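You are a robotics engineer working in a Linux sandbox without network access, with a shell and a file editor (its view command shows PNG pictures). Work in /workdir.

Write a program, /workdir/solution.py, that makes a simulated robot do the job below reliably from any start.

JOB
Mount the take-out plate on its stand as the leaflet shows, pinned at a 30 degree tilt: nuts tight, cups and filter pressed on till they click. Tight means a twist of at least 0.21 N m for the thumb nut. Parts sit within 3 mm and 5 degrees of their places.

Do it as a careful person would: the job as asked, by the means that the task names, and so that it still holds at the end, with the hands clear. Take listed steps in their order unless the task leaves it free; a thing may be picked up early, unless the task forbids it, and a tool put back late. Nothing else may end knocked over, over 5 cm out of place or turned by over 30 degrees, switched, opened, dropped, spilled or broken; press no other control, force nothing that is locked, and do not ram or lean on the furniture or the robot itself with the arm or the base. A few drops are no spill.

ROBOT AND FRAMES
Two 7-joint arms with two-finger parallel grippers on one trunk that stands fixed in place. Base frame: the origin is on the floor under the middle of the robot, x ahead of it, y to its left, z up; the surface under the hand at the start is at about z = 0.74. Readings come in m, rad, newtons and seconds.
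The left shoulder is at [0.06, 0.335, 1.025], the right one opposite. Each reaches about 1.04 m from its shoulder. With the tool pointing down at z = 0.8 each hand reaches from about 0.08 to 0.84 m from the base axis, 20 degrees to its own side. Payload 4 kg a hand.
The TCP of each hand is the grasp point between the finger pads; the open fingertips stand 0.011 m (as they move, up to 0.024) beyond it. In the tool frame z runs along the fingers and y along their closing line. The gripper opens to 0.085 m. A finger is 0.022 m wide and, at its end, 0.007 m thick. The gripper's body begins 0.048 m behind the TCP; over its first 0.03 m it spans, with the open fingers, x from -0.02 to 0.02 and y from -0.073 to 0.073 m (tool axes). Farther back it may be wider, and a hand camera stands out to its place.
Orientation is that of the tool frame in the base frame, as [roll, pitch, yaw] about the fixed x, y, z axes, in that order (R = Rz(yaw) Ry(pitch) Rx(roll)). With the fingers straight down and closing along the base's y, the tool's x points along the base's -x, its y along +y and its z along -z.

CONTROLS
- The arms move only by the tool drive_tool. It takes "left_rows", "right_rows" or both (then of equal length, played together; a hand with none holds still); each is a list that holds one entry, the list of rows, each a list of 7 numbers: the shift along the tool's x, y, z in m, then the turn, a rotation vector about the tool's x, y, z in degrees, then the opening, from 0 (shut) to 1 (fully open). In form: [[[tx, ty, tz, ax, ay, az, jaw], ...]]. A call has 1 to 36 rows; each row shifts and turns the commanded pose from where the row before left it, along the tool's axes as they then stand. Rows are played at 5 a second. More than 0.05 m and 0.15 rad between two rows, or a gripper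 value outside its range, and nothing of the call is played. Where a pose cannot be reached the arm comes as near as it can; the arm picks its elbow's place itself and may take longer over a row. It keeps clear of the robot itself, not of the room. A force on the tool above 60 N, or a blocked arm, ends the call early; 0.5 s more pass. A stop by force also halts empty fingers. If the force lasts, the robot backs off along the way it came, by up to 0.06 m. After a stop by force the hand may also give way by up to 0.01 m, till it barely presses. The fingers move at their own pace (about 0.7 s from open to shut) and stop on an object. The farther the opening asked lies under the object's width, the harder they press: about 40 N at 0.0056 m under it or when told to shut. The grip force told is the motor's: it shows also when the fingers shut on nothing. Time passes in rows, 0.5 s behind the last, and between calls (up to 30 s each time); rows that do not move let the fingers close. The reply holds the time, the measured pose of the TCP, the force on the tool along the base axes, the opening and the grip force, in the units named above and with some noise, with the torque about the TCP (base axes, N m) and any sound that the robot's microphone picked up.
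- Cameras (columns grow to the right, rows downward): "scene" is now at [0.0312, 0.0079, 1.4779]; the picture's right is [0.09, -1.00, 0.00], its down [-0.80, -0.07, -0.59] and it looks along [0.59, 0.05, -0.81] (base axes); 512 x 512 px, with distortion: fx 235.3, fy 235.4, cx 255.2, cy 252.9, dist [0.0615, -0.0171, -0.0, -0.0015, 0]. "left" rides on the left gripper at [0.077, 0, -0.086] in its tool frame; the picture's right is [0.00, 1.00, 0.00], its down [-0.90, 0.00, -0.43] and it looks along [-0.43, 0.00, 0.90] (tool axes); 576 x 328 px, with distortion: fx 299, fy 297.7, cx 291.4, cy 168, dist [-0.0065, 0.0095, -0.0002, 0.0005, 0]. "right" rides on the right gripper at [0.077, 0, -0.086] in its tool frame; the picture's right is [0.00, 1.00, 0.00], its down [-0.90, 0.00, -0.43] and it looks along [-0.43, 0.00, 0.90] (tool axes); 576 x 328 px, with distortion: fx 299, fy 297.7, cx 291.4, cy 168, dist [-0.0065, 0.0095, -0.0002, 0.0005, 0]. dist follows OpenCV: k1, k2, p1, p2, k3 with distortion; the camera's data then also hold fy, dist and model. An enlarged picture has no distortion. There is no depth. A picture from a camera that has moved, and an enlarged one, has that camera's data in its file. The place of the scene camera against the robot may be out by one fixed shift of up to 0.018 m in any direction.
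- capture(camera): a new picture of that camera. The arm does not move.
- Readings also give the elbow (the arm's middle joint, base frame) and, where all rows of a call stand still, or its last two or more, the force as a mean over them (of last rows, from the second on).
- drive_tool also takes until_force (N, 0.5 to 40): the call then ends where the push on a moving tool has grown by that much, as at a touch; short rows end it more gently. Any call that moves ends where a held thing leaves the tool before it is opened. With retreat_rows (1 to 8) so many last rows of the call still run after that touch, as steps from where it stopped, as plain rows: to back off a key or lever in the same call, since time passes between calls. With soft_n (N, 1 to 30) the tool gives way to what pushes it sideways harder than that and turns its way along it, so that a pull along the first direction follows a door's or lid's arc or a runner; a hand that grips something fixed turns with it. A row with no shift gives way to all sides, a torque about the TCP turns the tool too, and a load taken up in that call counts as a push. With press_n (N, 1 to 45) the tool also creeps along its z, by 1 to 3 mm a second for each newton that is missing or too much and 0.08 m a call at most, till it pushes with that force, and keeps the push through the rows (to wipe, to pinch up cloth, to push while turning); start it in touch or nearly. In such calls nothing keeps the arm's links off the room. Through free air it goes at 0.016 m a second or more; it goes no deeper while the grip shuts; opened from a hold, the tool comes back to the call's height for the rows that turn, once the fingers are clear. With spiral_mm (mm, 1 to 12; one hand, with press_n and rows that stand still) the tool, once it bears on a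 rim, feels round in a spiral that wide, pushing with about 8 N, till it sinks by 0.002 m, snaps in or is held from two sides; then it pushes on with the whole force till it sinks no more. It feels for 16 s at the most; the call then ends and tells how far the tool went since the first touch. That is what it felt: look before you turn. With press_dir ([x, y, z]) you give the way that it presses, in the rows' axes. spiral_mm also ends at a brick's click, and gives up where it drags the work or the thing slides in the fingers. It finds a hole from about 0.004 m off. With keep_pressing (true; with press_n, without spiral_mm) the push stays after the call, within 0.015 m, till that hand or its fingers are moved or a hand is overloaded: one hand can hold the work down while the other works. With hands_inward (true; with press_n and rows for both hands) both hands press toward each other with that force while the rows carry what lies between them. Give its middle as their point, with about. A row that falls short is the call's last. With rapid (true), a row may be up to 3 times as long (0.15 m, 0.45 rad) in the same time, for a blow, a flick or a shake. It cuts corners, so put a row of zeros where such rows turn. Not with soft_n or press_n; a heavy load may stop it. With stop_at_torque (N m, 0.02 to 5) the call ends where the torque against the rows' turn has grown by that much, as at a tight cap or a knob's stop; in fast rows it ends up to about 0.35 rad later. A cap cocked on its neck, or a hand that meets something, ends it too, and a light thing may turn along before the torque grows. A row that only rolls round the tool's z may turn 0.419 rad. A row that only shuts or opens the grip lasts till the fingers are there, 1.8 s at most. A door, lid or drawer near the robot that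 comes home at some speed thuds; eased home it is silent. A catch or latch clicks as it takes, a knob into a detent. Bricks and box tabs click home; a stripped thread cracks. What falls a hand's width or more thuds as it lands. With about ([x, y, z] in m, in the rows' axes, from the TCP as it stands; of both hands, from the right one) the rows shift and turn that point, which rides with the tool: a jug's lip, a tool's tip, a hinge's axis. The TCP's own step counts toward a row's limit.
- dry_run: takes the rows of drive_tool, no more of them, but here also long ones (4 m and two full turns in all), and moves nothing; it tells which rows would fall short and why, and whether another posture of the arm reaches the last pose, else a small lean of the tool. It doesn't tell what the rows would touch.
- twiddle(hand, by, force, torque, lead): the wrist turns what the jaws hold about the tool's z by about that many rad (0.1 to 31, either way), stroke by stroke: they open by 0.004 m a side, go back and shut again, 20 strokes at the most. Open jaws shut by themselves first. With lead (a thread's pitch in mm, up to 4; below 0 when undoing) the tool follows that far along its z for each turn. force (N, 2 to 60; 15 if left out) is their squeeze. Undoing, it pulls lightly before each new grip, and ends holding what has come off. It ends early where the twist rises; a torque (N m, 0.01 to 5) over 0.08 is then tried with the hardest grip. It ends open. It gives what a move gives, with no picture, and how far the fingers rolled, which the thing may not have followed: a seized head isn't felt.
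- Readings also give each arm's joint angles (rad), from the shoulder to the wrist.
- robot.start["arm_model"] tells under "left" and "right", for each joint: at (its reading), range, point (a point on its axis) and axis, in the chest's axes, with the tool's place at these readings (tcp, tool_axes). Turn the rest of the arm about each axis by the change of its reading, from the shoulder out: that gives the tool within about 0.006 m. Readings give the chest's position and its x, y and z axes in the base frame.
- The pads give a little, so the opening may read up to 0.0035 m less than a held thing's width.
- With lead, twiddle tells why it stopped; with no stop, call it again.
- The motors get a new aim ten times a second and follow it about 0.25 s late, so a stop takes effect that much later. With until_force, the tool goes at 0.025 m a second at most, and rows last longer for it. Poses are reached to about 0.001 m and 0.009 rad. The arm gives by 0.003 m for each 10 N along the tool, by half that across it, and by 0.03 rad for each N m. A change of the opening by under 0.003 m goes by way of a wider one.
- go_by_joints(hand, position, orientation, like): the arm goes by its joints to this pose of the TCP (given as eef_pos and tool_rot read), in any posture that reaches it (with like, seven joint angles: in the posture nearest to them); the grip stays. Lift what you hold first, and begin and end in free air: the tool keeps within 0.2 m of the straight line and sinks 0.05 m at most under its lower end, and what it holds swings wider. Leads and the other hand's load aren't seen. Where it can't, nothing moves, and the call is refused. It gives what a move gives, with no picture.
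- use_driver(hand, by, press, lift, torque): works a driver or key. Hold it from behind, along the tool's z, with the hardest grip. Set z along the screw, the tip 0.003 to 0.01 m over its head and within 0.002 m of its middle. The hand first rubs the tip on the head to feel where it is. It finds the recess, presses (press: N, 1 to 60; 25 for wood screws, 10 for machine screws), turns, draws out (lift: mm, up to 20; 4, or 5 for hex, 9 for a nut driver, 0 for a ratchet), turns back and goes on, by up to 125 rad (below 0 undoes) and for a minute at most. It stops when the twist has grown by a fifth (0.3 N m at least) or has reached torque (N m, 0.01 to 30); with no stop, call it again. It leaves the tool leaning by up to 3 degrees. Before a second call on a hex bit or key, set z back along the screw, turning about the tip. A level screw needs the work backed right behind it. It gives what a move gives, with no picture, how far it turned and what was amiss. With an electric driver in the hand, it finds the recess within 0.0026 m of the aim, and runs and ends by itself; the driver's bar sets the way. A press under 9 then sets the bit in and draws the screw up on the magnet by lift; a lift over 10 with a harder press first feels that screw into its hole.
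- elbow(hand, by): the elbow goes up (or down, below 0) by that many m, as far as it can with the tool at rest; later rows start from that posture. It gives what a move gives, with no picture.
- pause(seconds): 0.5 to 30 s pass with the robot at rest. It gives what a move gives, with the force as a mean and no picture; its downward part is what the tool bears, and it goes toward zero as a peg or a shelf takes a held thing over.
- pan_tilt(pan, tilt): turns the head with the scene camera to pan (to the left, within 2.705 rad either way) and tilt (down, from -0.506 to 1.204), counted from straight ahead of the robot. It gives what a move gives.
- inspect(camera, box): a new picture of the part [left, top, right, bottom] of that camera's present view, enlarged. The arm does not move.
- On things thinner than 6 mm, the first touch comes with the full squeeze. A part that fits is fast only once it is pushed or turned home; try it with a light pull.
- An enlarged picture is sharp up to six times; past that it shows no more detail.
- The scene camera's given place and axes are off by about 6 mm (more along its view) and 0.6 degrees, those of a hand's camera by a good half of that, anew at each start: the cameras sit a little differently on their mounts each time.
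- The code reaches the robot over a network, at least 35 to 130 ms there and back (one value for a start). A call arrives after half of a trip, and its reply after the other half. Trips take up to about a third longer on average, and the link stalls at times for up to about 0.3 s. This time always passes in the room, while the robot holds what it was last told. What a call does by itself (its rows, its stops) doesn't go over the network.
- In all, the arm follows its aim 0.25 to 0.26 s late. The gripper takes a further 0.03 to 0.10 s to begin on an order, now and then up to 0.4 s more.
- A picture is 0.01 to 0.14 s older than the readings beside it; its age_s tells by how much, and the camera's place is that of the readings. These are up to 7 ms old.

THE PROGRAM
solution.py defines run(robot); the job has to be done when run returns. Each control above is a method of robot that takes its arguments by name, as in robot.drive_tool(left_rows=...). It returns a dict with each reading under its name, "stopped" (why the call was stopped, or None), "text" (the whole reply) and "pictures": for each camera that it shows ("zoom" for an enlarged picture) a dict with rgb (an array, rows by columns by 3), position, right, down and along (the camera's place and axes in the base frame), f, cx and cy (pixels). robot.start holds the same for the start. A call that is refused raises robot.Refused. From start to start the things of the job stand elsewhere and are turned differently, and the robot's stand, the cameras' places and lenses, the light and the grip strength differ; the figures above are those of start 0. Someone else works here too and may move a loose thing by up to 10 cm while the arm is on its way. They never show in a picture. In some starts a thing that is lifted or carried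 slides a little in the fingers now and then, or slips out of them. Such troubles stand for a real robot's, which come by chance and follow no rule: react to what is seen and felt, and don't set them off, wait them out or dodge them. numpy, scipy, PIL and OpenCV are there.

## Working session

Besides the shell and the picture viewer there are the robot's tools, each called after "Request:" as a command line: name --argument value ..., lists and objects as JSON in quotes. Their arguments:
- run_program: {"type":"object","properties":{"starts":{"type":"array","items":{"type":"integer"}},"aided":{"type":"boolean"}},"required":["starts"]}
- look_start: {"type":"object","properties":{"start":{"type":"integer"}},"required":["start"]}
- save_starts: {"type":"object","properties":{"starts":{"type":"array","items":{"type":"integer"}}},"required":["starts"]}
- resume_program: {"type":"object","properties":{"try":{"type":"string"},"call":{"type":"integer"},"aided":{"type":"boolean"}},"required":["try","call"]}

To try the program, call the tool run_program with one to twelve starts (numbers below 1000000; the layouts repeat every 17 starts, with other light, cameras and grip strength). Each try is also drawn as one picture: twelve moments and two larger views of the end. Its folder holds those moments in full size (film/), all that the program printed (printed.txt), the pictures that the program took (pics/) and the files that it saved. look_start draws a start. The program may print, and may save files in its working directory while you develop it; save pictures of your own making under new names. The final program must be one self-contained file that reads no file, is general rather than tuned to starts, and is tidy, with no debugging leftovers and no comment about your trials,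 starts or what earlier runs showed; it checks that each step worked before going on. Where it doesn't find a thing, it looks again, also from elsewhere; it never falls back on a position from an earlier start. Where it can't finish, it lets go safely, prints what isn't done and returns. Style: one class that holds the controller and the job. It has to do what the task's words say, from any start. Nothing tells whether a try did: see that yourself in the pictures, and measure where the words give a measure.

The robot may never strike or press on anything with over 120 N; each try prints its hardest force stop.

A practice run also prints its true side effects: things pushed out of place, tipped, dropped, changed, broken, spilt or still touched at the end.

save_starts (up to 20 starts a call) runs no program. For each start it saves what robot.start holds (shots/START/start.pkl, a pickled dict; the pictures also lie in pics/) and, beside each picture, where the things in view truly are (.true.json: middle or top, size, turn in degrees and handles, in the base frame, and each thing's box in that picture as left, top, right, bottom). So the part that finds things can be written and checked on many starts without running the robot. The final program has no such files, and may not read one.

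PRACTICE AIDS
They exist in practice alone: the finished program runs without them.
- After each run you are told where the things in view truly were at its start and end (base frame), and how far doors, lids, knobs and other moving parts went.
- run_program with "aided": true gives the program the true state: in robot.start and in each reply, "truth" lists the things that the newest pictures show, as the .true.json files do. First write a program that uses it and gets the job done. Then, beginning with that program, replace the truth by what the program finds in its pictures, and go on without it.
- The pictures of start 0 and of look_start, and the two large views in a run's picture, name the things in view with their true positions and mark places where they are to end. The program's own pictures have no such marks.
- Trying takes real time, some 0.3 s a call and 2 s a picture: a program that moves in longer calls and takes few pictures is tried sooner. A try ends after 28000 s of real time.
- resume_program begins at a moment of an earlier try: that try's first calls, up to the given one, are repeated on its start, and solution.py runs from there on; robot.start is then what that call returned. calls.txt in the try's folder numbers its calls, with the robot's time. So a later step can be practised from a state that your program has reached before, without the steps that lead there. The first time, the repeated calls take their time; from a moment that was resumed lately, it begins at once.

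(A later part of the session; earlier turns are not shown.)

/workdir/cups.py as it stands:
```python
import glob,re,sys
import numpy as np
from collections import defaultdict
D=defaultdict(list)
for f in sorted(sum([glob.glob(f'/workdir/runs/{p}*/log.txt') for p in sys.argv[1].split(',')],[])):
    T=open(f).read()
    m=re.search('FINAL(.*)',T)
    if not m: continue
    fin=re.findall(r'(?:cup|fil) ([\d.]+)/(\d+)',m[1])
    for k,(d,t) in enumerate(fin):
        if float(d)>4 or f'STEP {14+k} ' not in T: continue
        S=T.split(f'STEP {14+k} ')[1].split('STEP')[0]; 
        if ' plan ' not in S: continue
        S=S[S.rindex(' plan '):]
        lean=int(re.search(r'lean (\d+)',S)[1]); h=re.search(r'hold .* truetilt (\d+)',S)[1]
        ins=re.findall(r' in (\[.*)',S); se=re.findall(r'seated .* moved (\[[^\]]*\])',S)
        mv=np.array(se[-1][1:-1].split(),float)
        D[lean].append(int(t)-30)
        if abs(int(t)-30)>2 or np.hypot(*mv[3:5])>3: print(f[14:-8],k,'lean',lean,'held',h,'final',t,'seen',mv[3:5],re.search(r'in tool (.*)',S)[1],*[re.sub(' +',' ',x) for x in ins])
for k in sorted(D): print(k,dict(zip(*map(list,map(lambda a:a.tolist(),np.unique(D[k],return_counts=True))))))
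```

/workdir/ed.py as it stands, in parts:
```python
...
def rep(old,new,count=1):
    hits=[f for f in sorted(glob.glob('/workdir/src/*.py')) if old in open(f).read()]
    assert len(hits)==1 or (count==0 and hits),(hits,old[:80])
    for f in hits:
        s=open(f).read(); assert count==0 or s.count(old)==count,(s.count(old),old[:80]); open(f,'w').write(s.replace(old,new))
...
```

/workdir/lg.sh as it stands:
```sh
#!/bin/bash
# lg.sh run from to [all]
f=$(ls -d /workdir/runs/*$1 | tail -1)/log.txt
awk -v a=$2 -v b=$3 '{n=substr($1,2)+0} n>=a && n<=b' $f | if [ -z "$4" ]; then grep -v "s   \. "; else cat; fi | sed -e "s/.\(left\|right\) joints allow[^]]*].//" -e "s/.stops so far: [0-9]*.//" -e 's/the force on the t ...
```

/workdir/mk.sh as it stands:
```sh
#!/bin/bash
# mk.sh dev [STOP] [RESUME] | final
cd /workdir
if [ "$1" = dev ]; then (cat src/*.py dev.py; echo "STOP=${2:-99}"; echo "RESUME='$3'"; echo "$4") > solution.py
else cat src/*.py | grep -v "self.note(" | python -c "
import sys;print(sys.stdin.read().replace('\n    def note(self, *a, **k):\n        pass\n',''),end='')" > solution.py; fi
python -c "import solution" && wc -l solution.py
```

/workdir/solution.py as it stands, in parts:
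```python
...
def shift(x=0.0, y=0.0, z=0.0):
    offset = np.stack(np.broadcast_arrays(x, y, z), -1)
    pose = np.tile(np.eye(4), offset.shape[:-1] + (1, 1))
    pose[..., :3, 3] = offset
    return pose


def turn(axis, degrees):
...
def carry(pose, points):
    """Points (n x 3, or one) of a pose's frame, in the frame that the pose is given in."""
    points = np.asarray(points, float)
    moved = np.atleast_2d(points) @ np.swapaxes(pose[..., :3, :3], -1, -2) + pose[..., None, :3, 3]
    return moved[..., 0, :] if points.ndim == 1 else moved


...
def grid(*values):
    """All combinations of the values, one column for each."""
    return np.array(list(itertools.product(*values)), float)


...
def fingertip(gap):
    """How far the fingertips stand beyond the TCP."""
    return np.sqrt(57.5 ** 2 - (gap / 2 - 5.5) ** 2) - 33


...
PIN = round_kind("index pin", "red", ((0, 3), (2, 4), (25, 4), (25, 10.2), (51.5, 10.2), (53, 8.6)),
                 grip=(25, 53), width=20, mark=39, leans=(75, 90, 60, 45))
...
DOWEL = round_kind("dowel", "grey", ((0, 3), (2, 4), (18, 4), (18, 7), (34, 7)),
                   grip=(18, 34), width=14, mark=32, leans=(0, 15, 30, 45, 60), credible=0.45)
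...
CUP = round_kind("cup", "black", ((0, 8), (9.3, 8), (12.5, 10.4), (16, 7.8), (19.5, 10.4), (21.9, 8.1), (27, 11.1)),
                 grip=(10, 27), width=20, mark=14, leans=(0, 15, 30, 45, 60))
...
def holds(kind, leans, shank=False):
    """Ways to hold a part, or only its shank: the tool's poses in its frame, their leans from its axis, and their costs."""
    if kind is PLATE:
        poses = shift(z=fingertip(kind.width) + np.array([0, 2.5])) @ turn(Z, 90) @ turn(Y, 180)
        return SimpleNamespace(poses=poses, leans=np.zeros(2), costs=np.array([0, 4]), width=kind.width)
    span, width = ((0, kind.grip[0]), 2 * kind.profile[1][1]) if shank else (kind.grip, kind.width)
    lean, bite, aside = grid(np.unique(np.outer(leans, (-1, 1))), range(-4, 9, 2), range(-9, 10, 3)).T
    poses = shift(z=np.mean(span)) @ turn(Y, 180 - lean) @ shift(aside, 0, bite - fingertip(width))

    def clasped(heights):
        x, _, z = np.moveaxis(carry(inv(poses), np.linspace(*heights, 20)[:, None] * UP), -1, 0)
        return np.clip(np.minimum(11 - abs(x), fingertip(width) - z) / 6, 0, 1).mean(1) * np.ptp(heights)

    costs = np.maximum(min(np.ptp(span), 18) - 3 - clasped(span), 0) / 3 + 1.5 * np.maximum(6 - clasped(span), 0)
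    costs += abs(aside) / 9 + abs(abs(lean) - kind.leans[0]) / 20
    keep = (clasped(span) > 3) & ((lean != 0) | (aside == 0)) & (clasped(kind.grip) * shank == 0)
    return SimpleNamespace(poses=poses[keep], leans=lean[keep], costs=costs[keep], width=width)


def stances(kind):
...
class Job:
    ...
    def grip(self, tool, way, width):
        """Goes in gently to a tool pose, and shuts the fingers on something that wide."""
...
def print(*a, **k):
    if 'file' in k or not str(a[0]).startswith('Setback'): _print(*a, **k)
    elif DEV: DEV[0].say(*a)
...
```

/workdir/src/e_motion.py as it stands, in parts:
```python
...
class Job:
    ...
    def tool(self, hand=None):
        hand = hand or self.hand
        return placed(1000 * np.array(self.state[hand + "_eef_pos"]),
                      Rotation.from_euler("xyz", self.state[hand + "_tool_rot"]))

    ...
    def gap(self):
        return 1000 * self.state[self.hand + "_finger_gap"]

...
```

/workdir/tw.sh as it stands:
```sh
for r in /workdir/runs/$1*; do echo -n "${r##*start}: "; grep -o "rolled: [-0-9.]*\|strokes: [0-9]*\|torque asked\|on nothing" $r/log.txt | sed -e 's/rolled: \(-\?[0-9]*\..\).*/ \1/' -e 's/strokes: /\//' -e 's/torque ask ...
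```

View /workdir/runs/033_start207/film.png

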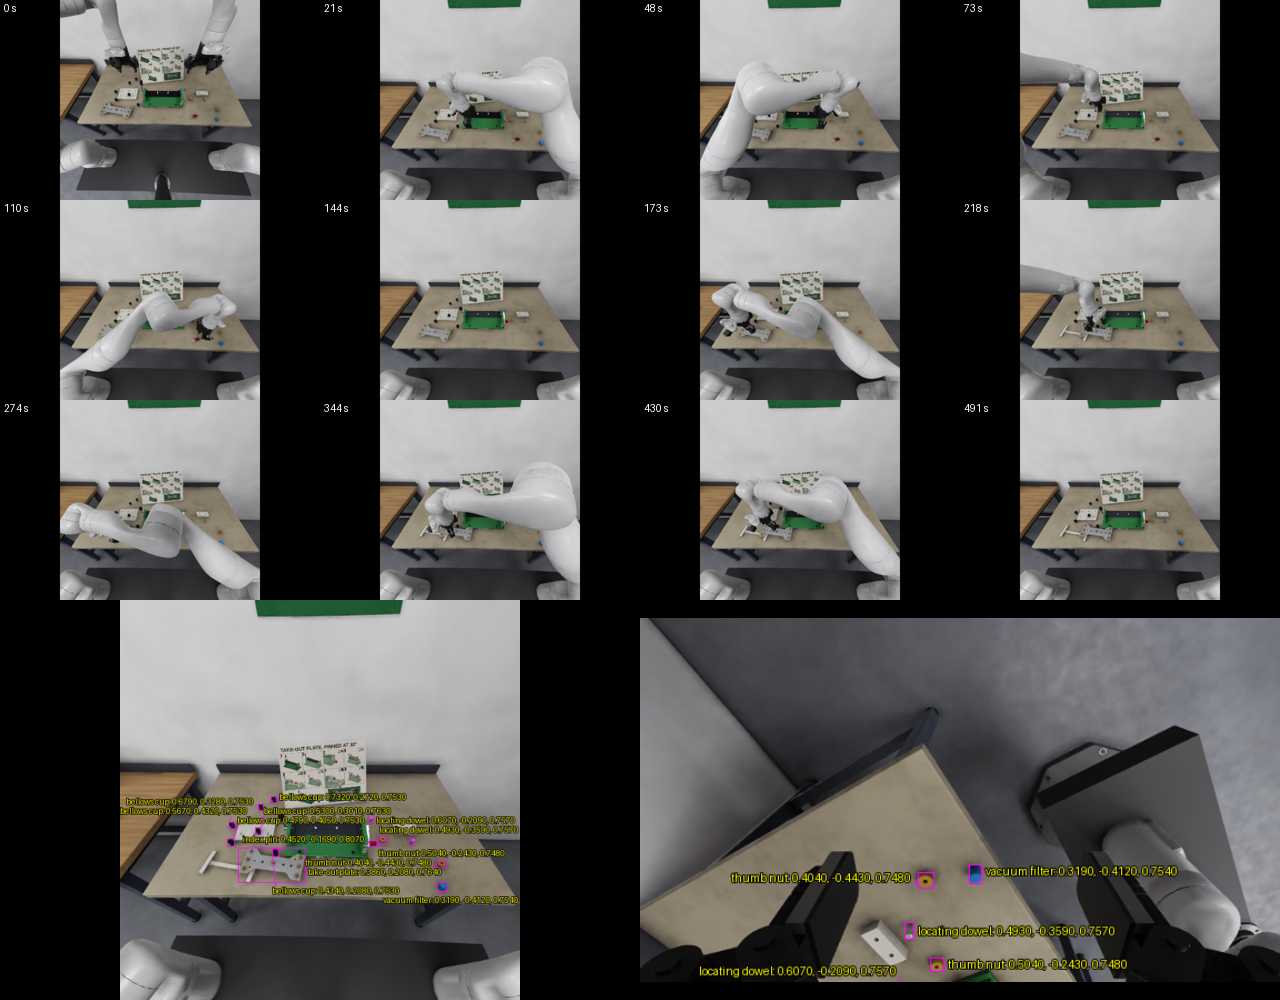

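```bash
cd /workdir && cat dev.py | sed -n 1,100p; grep -n "stops so far\|overload\|60 N" runs/033_start204/log.txt | cut -c1-300 | head; cat runs/033_start204/printed.txt | head -30
```

```text
import pickle, time, os, traceback
np.set_printoptions(precision=1, suppress=True, linewidth=200)
TRUE = {"index pin": "index pin", "thumb nut": "thumb nut", "dowel": "locating dowel", "filter": "vacuum filter", "cup": "bellows cup", "plate": "take-out plate"}
class Spy:
    def __init__(s, robot): s.r, s.start, s.Refused, s.n, s.truth, s.cradle = robot, robot.start, robot.Refused, 0, [], []
    def __getattr__(s, name):
        def call(**a):
            s.n += 1; r = getattr(s.r, name)(**a)
            if r.get('truth'):
                s.truth = r['truth']; s.cradle[:] = [t for t in s.truth if 'cradle' in t['name']] or s.cradle
            return r
        return call
def ddd(a, b):
    s = to_step(inv(a) @ b); return np.r_[s[:3], np.degrees(s[3:])]
class Dev(Job):
    def __init__(s, robot):
        s.log = open('log.txt', 'w'); s.rec = open('rec.pkl', 'wb'); s.steps = 0; s.skip = 0; s.t0 = time.time()
        if 'arm_model' in robot.start and not RESUME: super().__init__(Spy(robot))
        else:
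            d = pickle.load(open(RESUME, 'rb')); s.__dict__.update(d); s.robot = Spy(robot); s.robot.n = d['n']; s.skip = d['steps'] + EXTRA; s.steps = 0
            s.__dict__.setdefault('plans', {})
            s.done = [x for x in SEATS if x.name in [y.name for y in s.done]]
            for x in s.sightings: x.kind = [k for k in KINDS if k.name == x.kind.name][0]
    def say(s, *a): print(f"#{s.robot.n} {s.state['time']:.0f}s", *a, file=s.log, flush=True)
    def command(s, c, **a):
        try: r = super().command(c, **a)
        except RuntimeError as e: s.say('!', c, e, 'S', carry(inv(s.stand), s.tool()[:3, 3]) if s.stand is not None else '', s.angles(), np.array(a.get('like', [])), 1e3 * np.array(a.get('position', [])), s.state.get('heard')); raise
        extra = [l[:110] for l in s.state['text'].split('\n') if not l.startswith(('time', 'left', 'right', 'chest', 'head', 'truth', 'stops so far'))]
        s.say('  .', c[:5], s.hand[0], s.tool()[:3, 3], 'F', np.array(s.state[s.hand + '_ft_force']), 'gap', round(s.gap(), 1), {k: v for k, v in a.items() if k in ('until_force', 'press_n', 'spiral_mm')} or '', extra or '')
        return r
    def develop(s, picture):
        v = super().develop(picture)
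        pic = {k: x for k, x in picture.items() if k != 'rgb'}; pic['png'] = cv2.imencode('.png', picture['rgb'])[1]
        v.raw = dict(pic=pic, tool=s.tool(), gap=s.gap(), camera=v.camera, tone=s.tones.get(s.hand), hand=s.hand, n=s.robot.n, truth=s.robot.truth)
        return v
    def note(s, tag, **k):
        if 'pose' in k:
            kind = k['kind']; mid = (0, 0, 11 if kind is PLATE else kind.length / 2); c = carry(k['pose'], mid)
            T = [t for t in s.robot.truth if t['name'] == TRUE[kind.name]]; out = ''
            if T:
                t = min(T, key=lambda t: norm(np.array(t['centre']) * 1e3 - c)); k['true'] = t; R = s.tool()[:3, :3] if tag == 'hold' else np.eye(3)
                out = f"err {(c - np.array(t['centre']) * 1e3) @ R} truetilt {t['tilt']}"
                if 'prior' in k: out += f" priorerr {(carry(k['prior'], mid) - np.array(t['centre']) * 1e3) @ R}"
            s.say(tag, kind.name, 'S', carry(inv(s.stand), c), f"tilt {angle_between(k['pose'][:3, 2], UP):.1f} score {k['score']:.2f}", f"moved {ddd(k['prior'], k['pose'])}" if 'prior' in k else '', out, k.get('more', ''))
            pickle.dump(dict(k, tag=tag, kind=kind.name, views=[v.raw for v in k['views']], fixtures=s.fixtures(), stand=s.stand), s.rec); s.rec.flush()
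        elif tag == 'plan':
            p = k['plan']; s.say('plan', p.hand, 'final' if p.goal.final else f'rest {carry(inv(s.stand), p.target[:3, 3])} up {p.target[2, 2]:.0f}', np.array([q.cost for q in k['plans']]), 'lean', round(angle_between(p.grip[:3, 2], -UP)), 'part in tool', inv(p.grip)[:3, 3])
        elif tag == 'in': s.say('in', ddd(k['home'], s.tool()), 'clicked' if s.clicked else '')
        else:
            pickle.dump(dict(k, tag=tag, kind='none', views=[v.raw for v in k.pop('views')], stand=s.stand), s.rec)
            s.say(tag, {a: np.round(b, 2) for a, b in k.items()}, [t.get('now') for t in s.robot.truth if 'cradle' in t['name']])
    def recover(s):
        if s.held and s.gap() < 3 and s.robot.truth:
            s.robot.capture(camera='scene'); s.say('LOST', [(carry(inv(s.stand), np.array(t['centre']) * 1e3), t['tilt']) for t in s.robot.truth if t['name'] == TRUE[s.held.kind.name] and not 26 < t['tilt'] < 34])
        super().recover()
    def persist(s, step, *a):
        s.steps += 1
        if s.steps <= s.skip: return
        if s.steps > STOP and step.__name__ != 'park': return
        s.say('STEP', s.steps, step.__name__, [getattr(x, 'name', x) for x in a], f'real {time.time() - s.t0:.0f} cpu {time.process_time():.0f}')
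        pickle.dump(dict({k: v for k, v in s.__dict__.items() if k not in ('robot', 'log', 'rec', 't0')}, n=s.robot.n, steps=s.steps - 1), open(f'state{s.steps}.pkl', 'wb'))
        r = super().persist(step, *a)
        if step.__name__ in ('calibrate', 'find_stand'): s.say('stand', ddd(np.eye(4), s.stand), [(np.array(t['pivot']) * 1e3) for t in s.robot.truth if 'cradle' in t['name']], len(s.sightings))
        return r
_print = print
def print(*a, **k):
    if 'file' in k or not str(a[0]).startswith('Setback'): _print(*a, **k)
    elif DEV: DEV[0].say(*a)
DEV = []; EXTRA = 0
def run(robot):
    d = Dev(robot); DEV[:] = [d]
    try: d.run()
    except Exception: d.say('CRASH', traceback.format_exc()); raise
    d.robot.capture(camera='scene'); C = d.robot.cradle
    if C:
        S = shift(C[0]['pivot'][0] * 1e3, C[0]['pivot'][1] * 1e3, 740) @ turn(Z, 45 * round(np.degrees(np.arctan2(d.stand[1, 0], d.stand[0, 0])) / 45)); out = []
        for seat in SEATS:
            c = carry(cradle_on(S, 30) @ seat.pose, (0, 0, 11 if seat.kind is PLATE else seat.kind.length / 2)); T = [t for t in d.robot.truth if t['name'] == TRUE[seat.kind.name]]
            t = min(T, key=lambda t: norm(np.array(t['centre']) * 1e3 - c), default=None)
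            out.append(f"{seat.name.split()[-1][:3]} {norm(np.array(t['centre']) * 1e3 - c):.1f}/{t['tilt']}" if t else 'unseen')
        d.say('FINAL', C[0]['now'], *out)
    d.say('END', f'real {time.time() - d.t0:.0f} cpu {time.process_time():.0f}')
374:#397 1259s   . drive r [485.5 -91.1 772.2] F [-0.4 -0.4  0.3] gap 0.0  ['stopped in row 1 (right hand): the force on the tool passed its limit at 60 N (the readings are from after the']
The plate is mounted.
```

```bash
cd /workdir && bash tw.sh 033 | cut -c1-200; python cups.py 033 | tail -14
```

```text
200: ..... 5.8/9* 5.2/4*..... 5.7/10* 1.9/4*
201: ..... 3.1/4* 0.0/2*..... 2.8/3* 0.0/2*
202: ..... 5.8/7 0.0/2* 0.3/2*....... 6.9/6 6.9/6 6.9/6 4.5/9*. 4.9/8 0.0/2* 0.0/2*
203: ..... 3.1/4* 0.0/2*..... 2.7/4* 0.0/2*
204: ..... 3.0/4* 0.0/2*..... 3.1/4* 0.0/2*
205: ..... 2.8/3* 0.0/2*..... 2.7/4* 0.0/2*
206: ..... 2.4/3* 0.0/2*..... 3.1/3* 0.0/2*
207: 
208: ..... 2.8/4* 0.0/2*..... 2.7/3* 0.0/2*
209: ..... 2.6/5* 0.0/2*..... 4.5/7 6.9/6 6.9/7 6.9/6. 6.3/8* 6.4/9 1.9/6* 2.6/4*
210: ..... 2.6/3* 0.0/2*..... 2.9/3* 0.0/2*
211: ..... 2.4/3* 0.0/2*..... 2.8/3* 0.0/2*
0 {-2: 1, -1: 5, 0: 30, 1: 1, 2: 1}
15 {-2: 2, -1: 2, 0: 23, 1: 1, 2: 1}
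30 {-1: 1, 0: 2}
45 {-1: 1, 0: 1}
60 {0: 5}
```

```bash
cd /workdir && ./lg.sh 033_start204 300 440 all | cut -c1-200 | sed -n 1,175p | grep -v "go_by"; grep -c . runs/033_start206/log.txt; ./lg.sh 033_start206 0 2000 | grep "seated dowel"; ./lg.sh 033_start209 0 2000 | grep "seated dowel"
```

```text
#300 1013s again dowel S [-161.4 -393.1 17.] tilt 0.1 score 0.87 moved [-0.3 -0.4 -0. 0. 0. -0.] err [0.2 0. 0.] truetilt 0 priorerr [0. 0.5 0.] 
#301 1014s . drive r [439.6 -392.3 818.4] F [0.9 -0.7 -0.3] gap 24.0 
#302 1016s . drive r [439.8 -392.5 788.] F [-0.5 -0.1 -0.1] gap 24.0 {'until_force': 6} 
#303 1017s . drive r [439.7 -392.5 788.] F [0.2 0.9 -0.9] gap 13.8 
#304 1019s . drive r [439.1 -394.2 848.1] F [0.2 0.1 0.3] gap 13.8 
#305 1025s ! drive_tool the dowel slipped out of the fingers S [-50.1 -71.6 179.9] [0.9 0.5 0.4 1.9 0.3 0.4 -2.5] [] [] None
#305 1025s Setback: the dowel slipped out of the fingers.
#306 1025s LOST [(array([-114.1, -93.2, 7.]), 90)]
#307 1026s . drive r [549.8 -70.6 920.3] F [-0.2 -0.1 -0.5] gap 6.1 
#308 1026s seated dowel S [-2.3 -71.5 99.] tilt 30.0 score 0.15 moved [0. 2.1 1.6 1.8 0. 0.] err [-0.2 -144.1 2.] truetilt 30 priorerr [0.6 -145.6 0.6] ((0.73), (2.8))
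#310 1038s . drive r [558.3 -48. 945.2] F [0.2 0.3 0.9] gap 85.1 
#312 1038s seated dowel S [-1.5 -74.1 99.6] tilt 30.6 score 0.13 moved [1.1 -1.2 1.8 -0.3 -0.6 -0.] err [0.6 -146.7 2.6] truetilt 30 priorerr [0.6 -145.6 0.6] ((0.82), (2.4))
#315 1043s seated dowel S [-1.1 -71.5 98.6] tilt 30.3 score 0.15 moved [0.9 1.7 0.7 0.6 -0.3 0.] err [1. -144.1 1.6] truetilt 30 priorerr [0.6 -145.6 0.6] ((0.88), (2.1))
#322 1054s examine dowel S [-113.6 -93.1 7.] tilt 90.1 score 0.67 err [0.5 0.1 0.] truetilt 90 
#322 1054s plan right rest [-12.3 -356. 7.] up 0 [inf inf inf inf 36.1 37.7 35.1 36.1 41.8 43.7] lean 105 part in tool [8.7 0. 20.2]
#323 1068s . drive r [498.4 -86.2 878.5] F [-0.3 0.4 0.5] gap 18.1 
#325 1072s again dowel S [-113.8 -93.9 7.] tilt 90.1 score 0.96 moved [-0. -0.6 -0.7 -0.1 -0. 0.] err [0.3 -0.7 0.] truetilt 90 priorerr [0.5 0.1 0.] 
#326 1073s . drive r [469.5 -105.3 798.4] F [0. -0.4 0.2] gap 18.1 
#327 1075s . drive r [475. -100.9 767.6] F [0.3 0.4 0.3] gap 18.1 {'until_force': 6} 
#328 1076s . drive r [475.1 -101. 767.8] F [-0.3 0.2 0.9] gap 13.3 
#328 1076s Setback: the fingers did not close on the part.
#329 1077s . drive r [475.1 -101. 767.8] F [-0.5 0.2 0.3] gap 18.7 
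#330 1079s . drive r [462.1 -108.8 829.3] F [-0.4 0.4 0.5] gap 18.7 
#331 1079s seated dowel S [-1.5 -73. 97.6] tilt 30.0 score 0.00 moved [0. 0. 0. -0. -0. -0.] err [0.6 -145.6 0.6] truetilt 30 priorerr [0.6 -145.6 0.6] ((0.0), (0.0))
#334 1088s . drive r [616.1 -105.6 944.9] F [-0.2 -0.5 -0.2] gap 85.3 
#336 1088s seated dowel S [-2.5 -72.9 99.] tilt 30.0 score 0.15 moved [-0.1 0. 1.7 -0.3 -0. 0.] err [-0.4 -145.5 2.] truetilt 30 priorerr [0.6 -145.6 0.6] ((0.66), (1.7))
#339 1093s seated dowel S [-1.5 -74.3 99.8] tilt 30.8 score 0.12 moved [1.3 -1.5 1.9 -0.7 -0.8 -0.] err [0.5 -146.9 2.8] truetilt 30 priorerr [0.6 -145.6 0.6] ((0.83), (2.8))
#345 1108s examine dowel S [-114.5 -91.9 7.] tilt 90.0 score 0.68 err [0.6 0.3 0.] truetilt 90 
#345 1108s plan right rest [-84. -367.7 7.] up 0 [inf inf inf inf 35.7 35.6 35.4 35.9 42.1 44.2] lean 105 part in tool [-8.7 0. 20.2]
#346 1123s . drive r [493.2 -75.6 878.4] F [0.8 -0.1 0.3] gap 18.4 
#348 1128s again dowel S [-115. -91.9 7.] tilt 90.0 score 0.88 moved [0. -0.3 -0.4 0.1 -0. -0.] err [0.1 0.3 0.] truetilt 90 priorerr [0.6 0.3 0.] 
#349 1130s . drive r [467.6 -103.7 798.5] F [-0.8 -0.7 -0.3] gap 18.4 
#350 1132s . drive r [473.8 -99.7 768.7] F [0.1 -0.2 0.] gap 18.4 {'until_force': 6} 
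#351 1133s . drive r [474.1 -99.9 771.3] F [-0.2 -0.2 1.1] gap 0.1 ['stopped in row 1: the held thing left the tool
#351 1133s Setback: the fingers did not close on the part.
#352 1134s . drive r [474.1 -99.9 771.4] F [-0.1 0.4 0.5] gap 6.3 
#353 1136s . drive r [461.7 -109.8 831.6] F [0.4 0.5 0.3] gap 6.3 
#354 1136s seated dowel S [-1.5 -73. 97.6] tilt 30.0 score 0.00 moved [0. 0. 0. -0. -0. -0.] err [103.6 19.4 90.6] truetilt 90 priorerr [103.6 19.4 90.6] ((0.0), (0.0))
#356 1141s . drive r [561. -55.1 947.5] F [0.6 -0.1 -0.1] gap 85.1 
#358 1141s seated dowel S [-0.5 -73.3 98.6] tilt 30.9 score 0.15 moved [1.6 -0.4 0.4 -0.4 -0.9 -0.] err [104.5 19.1 91.6] truetilt 90 priorerr [103.6 19.4 90.6] ((0.76), (1.7))
#361 1154s seated dowel S [-2.1 -72. 98.1] tilt 30.0 score 0.09 moved [-0.3 1.6 0.8 1.9 0.1 0.] err [103. 20.4 91.1] truetilt 90 priorerr [103.6 19.4 90.6] ((0.8), (2.1))
#367 1161s examine dowel S [-105.1 -91.6 7.] tilt 90.0 score 0.78 err [0. 0.6 0.] truetilt 90 
#367 1161s plan right rest [-54. -312.3 7.] up 0 [inf inf inf inf inf 45.9 36.1 37.5 inf inf] lean 105 part in tool [-8.7 0. 20.2]
#368 1176s . drive r [517.3 -85.7 878.5] F [0. -0.4 0.4] gap 17.9 
#371 1181s again dowel S [-105.3 -91.5 7.] tilt 90.1 score 0.91 moved [0. -0.2 -0.1 0.2 -0. -0.] err [-0.2 0.7 0.] truetilt 90 priorerr [0. 0.6 0.] 
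#372 1182s . drive r [473.4 -100.9 797.3] F [0.6 -0.3 -0.3] gap 17.9 
#373 1184s . drive r [481.5 -97.6 769.7] F [0.2 0.3 0.] gap 17.9 {'until_force': 6} 
#374 1185s . drive r [482. -97.1 771.4] F [-0.5 -0.2 3.2] gap 0.0 
#374 1185s Setback: the fingers did not close on the part.
#375 1186s . drive r [481.8 -96.7 770.6] F [0.2 -0.1 2.5] gap 5.8 
#376 1188s . drive r [469.2 -105. 830.3] F [0.4 -0.5 0.4] gap 5.8 
#377 1188s seated dowel S [-1.5 -73. 97.6] tilt 30.0 score 0.00 moved [0. 0. 0. -0. -0. -0.] err [103.6 9.4 90.6] truetilt 90 priorerr [103.6 9.4 90.6] ((0.0), (0.0))
#379 1200s . drive r [552.9 -56.7 944.8] F [-0.3 -1.1 0.7] gap 84.9 
#381 1200s seated dowel S [-1.3 -71.8 97.7] tilt 30.6 score 0.21 moved [0.4 1.3 -0. 0.2 -0.6 0.] err [103.8 10.6 90.7] truetilt 90 priorerr [103.6 9.4 90.6] ((0.71), (1.4))
#384 1212s seated dowel S [-0.8 -72.1 98.6] tilt 31.9 score 0.27 moved [1.6 1.1 0.5 0.8 -1.9 -0.] err [104.3 10.3 91.6] truetilt 90 priorerr [103.6 9.4 90.6] ((0.7), (2.3))
#391 1229s examine dowel S [-105.5 -81.9 7.] tilt 89.9 score 0.72 err [-0.4 0.4 0.] truetilt 90 
#391 1229s plan right rest [-42.3 -356. 7.] up 0 [inf inf inf inf inf 46.2 38. 39.3 inf inf] lean 105 part in tool [8.7 0. 20.2]
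#392 1246s . drive r [493.4 -58.5 878.3] F [-0.9 -0.7 -0.2] gap 18.7 
#394 1255s again dowel S [-104.3 -82.7 7.] tilt 89.9 score 0.97 moved [-0. -1.4 0.5 0. 0. -0.] err [0.8 -0.5 0.] truetilt 90 priorerr [-0.4 0.4 0.] 
#395 1256s . drive r [478.8 -97.5 798.1] F [-0.3 -0.3 -0.3] gap 18.7 
#396 1258s . drive r [484.9 -90.5 768.6] F [0.4 0.1 -0.1] gap 18.7 {'until_force': 6} 
#397 1259s . drive r [485.5 -91.1 772.2] F [-0.4 -0.4 0.3] gap 0.0 ['stopped in row 1: the force on the tool passed its limit at 60 N (the readings are from after the']
#397 1259s Setback: the fingers did not close on the part.
#398 1260s . drive r [485.5 -91.1 772.2] F [-0.1 -0.9 0.3] gap 6.1 
#399 1262s . drive r [471.4 -100.5 831.6] F [0. 0.7 0.6] gap 6.1 
#400 1262s seated dowel S [-1.5 -73. 97.6] tilt 30.0 score 0.00 moved [0. 0. 0. -0. -0. -0.] err [96.6 10.4 90.6] truetilt 80 priorerr [96.6 10.4 90.6] ((0.0), (0.0))
#402 1274s . drive r [591.6 -61. 952.6] F [0. -0.3 -1.5] gap 85.2 
#404 1274s seated dowel S [-0.6 -74.5 98.4] tilt 30.9 score 0.06 moved [1.4 -1.8 0.3 -1. -0.8 -0.] err [97.4 8.9 91.4] truetilt 80 priorerr [96.6 10.4 90.6] ((0.84), (2.4))
#407 1279s seated dowel S [-3.2 -72.1 99.6] tilt 29.8 score 0.07 moved [-0.5 1. 2.6 0.5 0.2 0.] err [94.9 11.3 92.6] truetilt 80 priorerr [96.6 10.4 90.6] ((0.87), (2.8))
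#415 1289s examine dowel S [-97.9 -83.5 7.2] tilt 82.4 score 0.82 err [0.2 -0.3 0.2] truetilt 80 
#415 1289s plan right rest [-84. -337.7 7.] up 0 [inf inf inf inf inf inf 42.7 42.7 inf inf] lean 105 part in tool [11.7 0. 20.2]
#416 1305s . drive r [515.6 -74.8 878.3] F [-0.4 0.6 -0.9] gap 18.3 
#419 1311s again dowel S [-97.9 -84.6 7.1] tilt 82.4 score 0.89 moved [0. -1.5 -0.6 -1.8 0. -0.] err [0.2 -1.4 0.1] truetilt 80 priorerr [0.2 -0.3 0.2] 
#420 1313s . drive r [481.2 -99.7 798.3] F [-0.5 0.5 0.] gap 18.3 
#421 1315s . drive r [491.7 -92.1 767.5] F [-0.1 -0.1 0.] gap 18.3 {'until_force': 6} 
#422 1316s . drive r [490.8 -91.7 770.6] F [-2.9 -0.8 7.2] gap 8.1 
#423 1318s . drive r [470.4 -108.9 828.2] F [-0.4 -0.7 -1.1] gap 8.1 
#424 1322s . drive r [513.7 -327.9 830.9] F [-0.1 0.9 -1.3] gap 8.1 
#425 1322s hold dowel S [-91.7 -319.7 66.1] tilt 96.4 score 0.36 moved [-2.2 -0. -0.5 -0. 6.5 -0.] err [1.3 0. -1.6] truetilt 97 priorerr [0.8 0.1 -1.1] 
#426 1324s . drive r [514.3 -333.1 799.6] F [0.3 0.5 -0.6] gap 8.1 {'until_force': 4} 
#427 1329s . drive r [513.8 -332.5 771.4] F [-0.5 0. 1.] gap 8.1 {'until_force': 4} ['stopped in row 23: FORCE
#428 1330s . drive r [513.9 -332.4 771.5] F [-0.2 -0.8 -0.1] gap 13.6 
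#429 1331s . drive r [512.7 -331.7 830.3] F [-1.2 0.6 -0.6] gap 13.6 
#432 1341s . drive r [509.7 -346.8 842.5] F [-0.1 0.2 -0.1] gap 85.5 
#437 1346s examine dowel S [-92.7 -319. 7.] tilt 90.1 score 0.84 err [-0.2 0.2 0.] truetilt 90 
#437 1346s plan right rest [-10. -550. 0.] up 1 [inf inf inf inf 25.1 26.8] lean 60 part in tool [-19.5 0. 35.5]
#438 1360s . drive r [519.9 -296.2 876.6] F [0.6 0.5 0.4] gap 24.3 
#440 1366s again dowel S [-92.8 -320.4 7.] tilt 90.1 score 0.73 moved [-0. -0.8 -1.1 0. 0. 0.] err [-0.3 -1.1 0.] truetilt 90 priorerr [-0.2 0.2 0.] 
456
#207 816s seated dowel S [-1.1 73.5 96.] tilt 29.6 score 0.63 moved [-0.5 0.8 -1.6 0.7 0.4 -0.] err [0.2 -0.3 -1.] truetilt 30 priorerr [-0.5 -0.4 0.6] ((0.88), (1.9))
#236 875s seated dowel S [-1. -72.2 96.4] tilt 30.3 score 0.65 moved [-0.1 1.1 -1.3 1.1 -0.3 0.] err [1.1 -0.4 -0.6] truetilt 30 priorerr [0.2 -0.6 0.6] ((0.72), (1.8))
#418 1232s seated dowel S [-1.6 73.4 97.5] tilt 30.4 score 0.59 moved [-0.1 0.6 -0. 0.8 -0.3 0.] err [-0.4 -0. 0.5] truetilt 30 priorerr [-0.5 -0.4 0.6] ((0.9), (0.7))
#419 1232s seated dowel S [-1. -72.6 96.8] tilt 29.9 score 0.76 moved [-0. 0.3 -0.9 -0.2 0.1 0.] err [0.8 -0.7 -0.2] truetilt 30 priorerr [0.2 -0.6 0.6] ((0.91), (1.0))
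#272 1324s seated dowel S [-0.9 73.3 97.] tilt 30.4 score 0.70 moved [0.3 0.3 -0.8 0. -0.4 -0.] err [0.8 0.8 -0.1] truetilt 30 priorerr [0.6 0.2 0.6] ((0.73), (0.9))
#299 1376s seated dowel S [-1. -73.4 96.5] tilt 30.5 score 0.68 moved [0. -0.7 -1.2 -1.1 -0.5 -0.] err [0.4 -0. -0.5] truetilt 30 priorerr [-0.3 -0.1 0.6] ((0.7), (1.5))
#494 1761s seated dowel S [-0.8 73.1 96.7] tilt 29.8 score 0.69 moved [0.1 0.1 -1.1 0.3 0.2 -0.] err [1. 0.7 -0.3] truetilt 30 priorerr [0.6 0.2 0.6] ((0.76), (1.1))
#495 1761s seated dowel S [-0.9 -72.6 96.8] tilt 30.2 score 0.72 moved [0.2 0.4 -1. 0. -0.2 -0.] err [-0.1 0.6 -0.2] truetilt 30 priorerr [-0.3 -0.1 0.6] ((0.94), (1.1))
```

```bash
cd /workdir && cp -r src src_v6 && cat > p9.py <<'EOF'
from ed import *
rep('''        poses = shift(z=fingertip(kind.width) + np.array([0, 2.5])) @ turn(Z, 90) @ turn(Y, 180)
        return SimpleNamespace(poses=poses, leans=np.zeros(2), costs=np.array([0, 4]), width=kind.width)
''','''        aside, rise = grid(range(-32, 33, 16), (0, 2.5)).T
        poses = shift(0, aside, fingertip(kind.width) + rise) @ turn(Z, 90) @ turn(Y, 180)
        return SimpleNamespace(poses=poses, leans=0 * rise, costs=1.6 * rise + abs(aside) / 5, width=kind.width)
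''')
rep('''    keep = (clasped(span) > 3) & ((lean != 0) | (aside == 0)) & (clasped(kind.grip) * shank == 0)
''','''    keep = (clasped(span) > 3) & ((lean != 0) | (aside == 0))
    if shank:
        keep &= carry(poses, grid((-11, 11), (0,), (fingertip(width),)))[..., Z].max(1) < kind.grip[0] - 2
''')
EOF
python p9.py && ./mk.sh dev && python - <<'EOF'
from solution import *
for k in (PIN,DOWEL,CUP):
    h=holds(k,range(90,166,15),shank=True)
    print(k.name,[(l,int((h.leans==l).sum()),round(h.costs[h.leans==l].min(),1)) for l in np.unique(h.leans) if l>0])
EOF
./lg.sh 033_start207 60 104 all | cut -c1-200; grep -n "def fit_held" -A22 src/d_vision.py;  grep -n "def crowding" -A14 src/d_vision.py
```

```text
1799 solution.py
index pin [(np.float64(90.0), 12, np.float64(1.1)), (np.float64(105.0), 15, np.float64(1.8)), (np.float64(120.0), 18, np.float64(2.6)), (np.float64(135.0), 24, np.float64(3.3)), (np.float64(150.0), 30, np.float64(4.1)), (np.float64(165.0), 38, np.float64(4.5))]
dowel [(np.float64(90.0), 8, np.float64(6.5)), (np.float64(105.0), 8, np.float64(7.3)), (np.float64(120.0), 9, np.float64(8.2)), (np.float64(135.0), 8, np.float64(9.0)), (np.float64(150.0), 15, np.float64(9.8)), (np.float64(165.0), 22, np.float64(9.9))]
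cup [(np.float64(90.0), 3, np.float64(9.4)), (np.float64(105.0), 1, np.float64(10.6)), (np.float64(120.0), 1, np.float64(12.6)), (np.float64(135.0), 1, np.float64(12.4)), (np.float64(150.0), 1, np.float64(14.1))]
#60 135s . drive l [490.9 -165.3 903.4] F [-0.1 0.6 -0.4] gap 84.7 
#62 135s seated index pin S [-47.8 -168.9 66.9] tilt 91.4 score 0.67 moved [-0.6 0.3 -0.6 1.8 0.3 0.] err [0.2 0.3 -0.1] truetilt 92 priorerr [0.3 -0.3 0.5] ((0.92), (1.3))
#62 135s STEP 6 press_home ['index pin', 8] real 83 cpu 8
#63 139s . go_by l [584.8 410.5 1051.7] F [0.6 -1.1 -0.6] gap 84.7 
#64 142s . go_by l [189.8 669.8 1139.9] F [-0.3 -0.8 0.4] gap 84.7 
#65 144s . drive r [190.5 -669.9 1139.9] F [0.1 1.1 -0.8] gap 0.0 
#66 147s . go_by r [456.1 -267.2 822.4] F [0.3 0.5 -0.4] gap 0.0 
#67 150s . drive r [455.6 -230.2 821.9] F [1. 0.1 -0.1] gap 0.0 {'until_force': 10} 
#68 154s . drive r [455.7 -216.1 823.1] F [0.1 -0.6 -0.1] gap 0.0 {'until_force': 8} ['stopped in row 20: FORCE
#68 154s in [-1.4 0.7 0.3 -0.2 0.3 0.] 
#69 155s . drive r [455.4 -265.4 822.1] F [0.7 0.3 0.1] gap 0.0 
#69 155s STEP 7 mount ['plate'] real 95 cpu 8
#70 156s . drive r [455.3 -265.6 822.] F [0.1 0.1 0.] gap 5.9 
#71 159s . go_by r [421.1 -86.6 1093.7] F [-0.4 0.7 0.3] gap 5.9 
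#72 162s . go_by r [384.6 335.7 908.4] F [0.3 -0.3 0.6] gap 5.9 
#73 163s . drive r [385.6 335.3 908.4] F [0.6 -0.2 -0.1] gap 85.3 
#75 173s . go_by r [337.7 359.7 908.1] F [0.2 -0.5 -0.6] gap 85.3 
#76 173s examine plate S [-120.5 374.1 22.5] tilt 0.4 score 1.02 err [-0. 0.3 -0.5] truetilt 0 
#76 173s plan left final [inf 3.4] lean 0 part in tool [0. -0. 20.3]
#77 175s . go_by r [335.7 344.4 977.7] F [-0.2 -0.6 1.2] gap 85.3 
#78 179s . go_by r [627.1 -334.2 1089.5] F [0. -0.2 0.3] gap 85.3 
#79 182s . go_by r [189.9 -670.1 1139.3] F [-0.3 -1.1 -0.6] gap 85.3 
#80 184s . drive l [190.1 669.9 1139.9] F [0.2 -0.7 -0.2] gap 64.1 
#81 189s . go_by l [379.5 373.8 832.] F [-0.1 -1. 0.] gap 64.1 
#82 189s again plate S [-120. 374. 22.5] tilt 0.4 score 1.22 moved [0.5 -0. 0. 0.1 0. -0.] err [0.5 0.2 -0.5] truetilt 0 priorerr [-0. 0.3 -0.5] 
#83 191s . drive l [379.5 374.3 801.3] F [-0.5 1.2 -0.3] gap 64.1 
#84 193s . drive l [380. 374.3 771.1] F [-0.4 0.1 0.1] gap 64.1 {'until_force': 6} 
#85 194s . drive l [380.1 374.1 771.4] F [-0.7 -1.4 -0.5] gap 53.8 
#86 196s . drive l [379.7 373.8 831.4] F [-0.2 -0.4 -4.1] gap 53.8 
#87 200s ! drive_tool the plate slipped out of the fingers S [-120.6 121.6 69.8] [0.6 0.5 -0.1 2.3 0.9 0.3 0.1] [] [] None
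#87 200s Setback: the plate slipped out of the fingers.
#88 200s LOST [(array([-114.3, 207.8, 24.]), 2)]
#89 201s . drive l [379.7 122.8 809.6] F [-0.8 -0.7 0.5] gap 6.0 
#90 203s . go_by l [351.8 107.8 880.5] F [0.7 0.8 -0.4] gap 6.0 
#91 208s . go_by l [412.1 140.6 913.3] F [-0.1 -0.5 -0.3] gap 6.0 
#92 209s . drive l [412.2 140.4 912.7] F [-0.2 -0.4 -0.6] gap 85.2 
#94 218s . go_by l [364.3 175.5 910.1] F [-1.3 -0.1 0.1] gap 85.2 
#95 218s examine plate S [-114.6 207.4 23.6] tilt 2.3 score 0.97 err [-0.3 -0.4 -0.4] truetilt 2 
#95 218s plan right final [17.4 18.] lean 0 part in tool [0. -0. 20.3]
#96 223s . go_by l [190.1 669.9 1140.4] F [-0.3 0.3 0.4] gap 85.2 
#97 224s . drive r [190.2 -670.1 1139.5] F [0.4 -0.1 -0.5] gap 63.8 
#98 228s . go_by r [534.2 -378. 1081.3] F [-0.1 -1. -0.2] gap 63.8 
#99 231s . go_by r [368.5 153.8 995.5] F [0.2 -0.1 0.3] gap 63.8 
#100 233s . go_by r [382.5 207.7 832.1] F [0.1 -0.1 0.3] gap 63.8 
#101 233s again plate S [-114.7 207.3 23.6] tilt 2.3 score 1.11 moved [0. 0.1 -0. 0. -0. 0.1] err [-0.3 -0.5 -0.4] truetilt 2 priorerr [-0.3 -0.4 -0.4] 
#102 234s . drive r [383.5 207.4 802.8] F [0. -1.2 0.] gap 63.8 
#103 236s . drive r [385. 208. 783.5] F [-0.6 -0.2 -1.1] gap 63.8 {'until_force': 6} ['stopped in row 8: FORCE
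#103 236s Setback: the fingers met something on their way.
#104 238s . drive r [382.5 208.2 843.5] F [0. 0. 0.2] gap 63.8 
428:def fit_held(view, kind, pose, pads):
429-    """Fits a part that may have turned between the pads, or slid along their z, the way that its weight pulls."""
430-    outline = partial(seen_from, inv(pads) @ pose, partial(part_outline, kind))
431-    found = [fit([view], outline, guess, (0.2, 0.1, 3, 0.1, 6, 0.1), (4, 3, 2, 1.5, 1, 0.7, 0.7))
432-             for guess in pads @ np.vstack([shift(z=[0, 3, 7]), turn(Y, [-35, -15, 15, 35])])]
433-    slid, share = max(found, key=lambda pair: pair[1] - apart(pair[0], pads) / 150)
434-    unmoved = fit([view], outline, pads, (0.2, 0.1, 0.2, 0.1, 0.4, 0.1), (1, 0.7, 0.7))[1]
435-    return (slid @ inv(pads) @ pose, share) if share > unmoved + 0.15 else (pose, unmoved)
436-
437-
438-def settle(views, kind, pose, solids, rise=4.0, rock=0.3):
439-    """Fits a loose part that may rise and rock by so much; also scores how well the pose explains the views."""
440-    upward = abs(pose[Z, :3])
441-    spread = np.r_[4 * (1 - upward) + rise * upward, 15 * upward + rock * (1 - upward)]
442-    if kind is PLATE:
443-        return fit_part(views, kind, pose, spread, (8, 6, 4, 3, 2, 1.5, 1, 1), solids)
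444-    pose, share = fit_part(views, kind, pose, np.r_[spread[:5], 0.01], (5, 4, 3, 3, 2, 2, 1.5, 1, 1), solids)
445-    spine = carry(pose, np.linspace(3, kind.length - 3, 12)[:, None] * UP)
446-    bare = np.mean([sample(view.colours["table"], project(view, spine)) for view in views]) * (upward[Z] < 0.7)
447-    return pose, share + np.mean([colour_fit(view, kind, pose) for view in views]) - bare
448-
449-
450-def underside(kind, pose):
377:def crowding(views, points):
378-    """For each point, from 0 to 1, how much it looks in all the views as if something lay there."""
379-    height, signs = points[..., Z] - TABLE, []
380-    for view in views:
381-        parts = sum(view.colours[colour] for colour in ("black", "brass", "blue", "red"))
382-        pixels = project(view, points)
383-        signs.append(sample(parts, pixels) * (height < 40)
384-                     + sample(view.colours["grey"], pixels) * np.interp(height, (12, 20, 36), (1, 0.3, 0.2), right=0))
385-    return np.min(signs, axis=0)
386-
387-
388-def beyond_outline(view, kind, pose, least=0.0):
389-    """How many mm each pixel lies outside a part's outline, leaving out what has less than the least radius."""
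390-    shape = np.zeros(view.clear.shape, np.uint8)
391-    if kind is PLATE:
```

```bash
cd /workdir && python - <<'EOF'
s=open('dev.py').read()
s=s.replace("            s.__dict__.setdefault('plans', {})\n","            s.__dict__.setdefault('plans', {})\n            if HAND: s.state, s.hand = robot.start, HAND; s.aim, s.opening = s.tool(), s.gap(); FIX(s)\n").replace("DEV = []; EXTRA = 0","DEV = []; EXTRA = 0; HAND = None; FIX = lambda s: None")
open('dev.py','w').write(s)
EOF
./mk.sh dev 8 /workdir/runs/033_start207/state7.pkl "HAND='left'
def FIX(s): s.sighting(PLATE, np.r_[s.tool()[:2,3],755]).trust=99"; sed -n 85,92p runs/033_start207/calls.txt | cut -c1-150
```

```text
1801 solution.py
85 194.5 s drive_tool
86 196.3 s drive_tool
87 200.2 s drive_tool
88 200.3 s capture
89 201.3 s drive_tool
90 203.1 s go_by_joints
91 207.7 s go_by_joints
92 209.2 s drive_tool
```

Request:
resume_program --try "033_start207" --call 89 --aided true

```text
start 207: the program ran to its end; ended at 598 s after 99 calls; force stops 0; side effects: none; picture: runs/034_start207/film.png
truly, at the start (base frame, m): take-out plate middle [0.38, 0.374, 0.763], turned -100.0 degrees; locating dowel middle [0.493, -0.359, 0.757], turned 63.0 degrees; locating dowel middle [0.607, -0.209, 0.757], turned -7.0 degrees; index pin middle [0.338, -0.241, 0.75], turned -157.0 degrees; bellows cup middle [0.479, 0.405, 0.753], turned -20.0 degrees; bellows cup middle [0.567, 0.432, 0.753], turned -91.0 degrees; bellows cup middle [0.53, 0.301, 0.763], turned 8.0 degrees; bellows cup middle [0.679, 0.328, 0.753], turned -169.0 degrees; bellows cup middle [0.432, 0.207, 0.753], turned 90.0 degrees; bellows cup middle [0.732, 0.272, 0.753], turned 52.0 degrees; thumb nut middle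 [0.504, -0.243, 0.748], turned -177.0 degrees; thumb nut middle [0.404, -0.443, 0.748], turned 21.0 degrees; vacuum filter middle [0.319, -0.412, 0.754], turned -132.0 degrees; tilt cradle middle [0.5, 0.002, 0.833], turned to -0.0 degrees (shut 0.0, open 60.0); cup board middle [0.555, 0.32, 0.749], turned -90.0 degrees; plate rest middle [0.38, 0.374, 0.746], turned -100.0 degrees
truly, at the end (base frame, m): take-out plate middle [0.496, 0.0, 0.841], turned 90.0 degrees; locating dowel middle [0.493, -0.359, 0.757], turned 63.0 degrees; locating dowel middle [0.607, -0.209, 0.757], turned -7.0 degrees; index pin middle [0.452, -0.169, 0.807], turned 9.0 degrees; bellows cup middle [0.479, 0.405, 0.753], turned -20.0 degrees; bellows cup middle [0.567, 0.432, 0.753], turned -91.0 degrees; bellows cup middle [0.53, 0.301, 0.763], turned 8.0 degrees; bellows cup middle [0.679, 0.328, 0.753], turned -169.0 degrees; bellows cup middle [0.432, 0.207, 0.753], turned 90.0 degrees; bellows cup middle [0.732, 0.272, 0.753], turned 52.0 degrees; thumb nut middle [0.494, 0.042, 0.846], turned -134.0 degrees; thumb nut middle [0.404, -0.443, 0.748], turned 21.0 degrees; vacuum filter middle [0.319, -0.412, 0.754], turned -132.0 degrees
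truly, parts that move: tilt cradle turns from 0 (shut) to 60 (open) degrees: -0 at the start, -0 to 30.2 on the way, 30 at the end
The plate is mounted.
```

```bash
cd /workdir && ./lg.sh 034_start207 0 2000 | cut -c1-200 | head -40
```

```text
#69 201s STEP 7 mount ['plate'] real 0 cpu 0
#75 214s examine plate S [-114.7 207.5 24.2] tilt 2.1 score 0.82 err [-0.3 -0.3 0.2] truetilt 2 
#75 214s plan left final [9.4 8.9] lean 0 part in tool [-32. 0. 20.3]
#79 224s again plate S [-114.4 207.7 24.2] tilt 2.2 score 1.05 moved [0.3 0.4 -0. 0.5 0. 0.] err [-0. -0.1 0.2] truetilt 2 priorerr [-0.3 -0.3 0.2] 
#84 237s ! drive_tool the plate slipped out of the fingers S [-40.1 -31.3 165.4] [0.8 0.5 -0.2 1.8 0.9 0.7 -0.1] [] [] None
#84 237s Setback: the plate slipped out of the fingers.
#85 237s LOST [(array([-104.1, 0.8, 23.]), 13)]
#87 238s seated plate S [-3.9 -1. 101.8] tilt 29.8 score 0.09 moved [-0. -0.8 0.8 0.6 0.2 0.] err [100.2 -1.8 78.8] truetilt 13 priorerr [100.6 -0.9 78.1] ((0.01), (1.2))
#91 248s seated plate S [-4.2 0.5 99.9] tilt 30.7 score 0.10 moved [-1.1 0.5 -0.7 -0. -0.7 -0.1] err [99.9 -0.4 76.9] truetilt 13 priorerr [100.6 -0.9 78.1] ((0.02), (1.4))
#94 255s seated plate S [-3.8 -0.2 101.9] tilt 30.7 score 0.13 moved [0.3 -0.2 0.9 0.1 -0.7 0.1] err [100.3 -1.1 78.9] truetilt 13 priorerr [100.6 -0.9 78.1] ((0.1), (1.0))
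#98 269s examine plate S [-104.1 0.9 23.2] tilt 12.9 score 0.89 err [0. 0.1 0.2] truetilt 13 
#98 269s plan left final [3.1 2.8] lean 0 part in tool [0. -0. 20.3]
#101 273s again plate S [-104.7 0.7 23.] tilt 12.8 score 1.09 moved [0.6 0.1 -0.1 -0.1 -0. -0.1] err [-0.6 -0.1 0.] truetilt 13 priorerr [0. 0.1 0.2] 
#107 286s hold plate S [-36.4 0.7 158.8] tilt 30.1 score 0.46 moved [0. 0. 0. 0. 0. 0.] err [0.2 0.3 0.] truetilt 31 priorerr [0.2 0.3 0.] 
#109 293s in [0.1 -0.2 -0. -0. -0.1 -0.3] 
#112 296s seated plate S [-2.9 0.8 99.1] tilt 30.3 score 0.66 moved [-0.5 1. -2. 1.2 -0.3 0.1] err [1.2 0.9 -1.9] truetilt 30 priorerr [0.6 0.1 0.1] ((0.87), (2.4))
#112 296s STEP 8 mount ['left thumb nut'] real 72 cpu 3
#120 304s examine thumb nut S [4.8 -243.3 8.5] tilt 0.1 score 1.03 err [0.7 -0.2 0.5] truetilt 0 
#120 304s plan right final [2.3 inf] lean 0 part in tool [0. 0. 30.9]
#125 317s again thumb nut S [4.3 -243.7 8.5] tilt 0.1 score 1.13 moved [-0.2 -0.6 -0. 0. 0. 0.] err [0.2 -0.6 0.5] truetilt 0 priorerr [0.7 -0.2 0.5] 
#128 322s Setback: the fingers did not close on the part.
#137 338s examine thumb nut S [87.6 -251.2 8.5] tilt 0.0 score 1.12 err [0.5 -0.2 0.5] truetilt 0 
#137 338s plan right final [1.9 inf] lean 0 part in tool [0. 0. 30.9]
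#140 343s again thumb nut S [88. -250.9 8.5] tilt 0.0 score 1.11 moved [0.3 -0.4 -0. -0. 0. -0.] err [0.9 0.1 0.5] truetilt 0 priorerr [0.5 -0.2 0.5] 
#146 356s hold thumb nut S [-34.6 42.4 155.8] tilt 30.0 score 0.68 moved [0. 0. -0. 0. -0. -0.] err [0.6 0.2 0.4] truetilt 30 priorerr [0.6 0.2 0.4] 
#148 361s in [-0.4 0. -7.4 -0.2 0.1 -0.1] 
#164 588s seated thumb nut S [-6.3 42.5 105.3] tilt 31.8 score 0.68 moved [-0.1 0.5 -0.4 -0. -1.8 -0.] err [-0.2 0.6 -0.7] truetilt 30 priorerr [-0.1 0.1 -0.2] ((0.89), (1.1))
#164 588s STEP 34 park [] real 333 cpu 8
#168 598s FINAL 30.0 pin 0.8/93 pla 0.5/30 nut 0.3/30 nut 84.0/30 dow 312.7/0 dow 191.7/0 fil 456.6/0 cup 155.3/0 cup 135.6/0 cup 179.7/0 cup 330.8/0 cup 322.0/0 cup 342.9/0
#168 598s END real 339 cpu 8
```

```bash
cd /workdir && ./mk.sh dev 7 "" "_h=holds
def holds(kind, *a, **k):
    h=_h(kind,*a,**k)
    if kind is PLATE: h.costs=h.costs+30*(abs(h.poses[:,1,3])<30)
    return h"
```

```text
1804 solution.py
```

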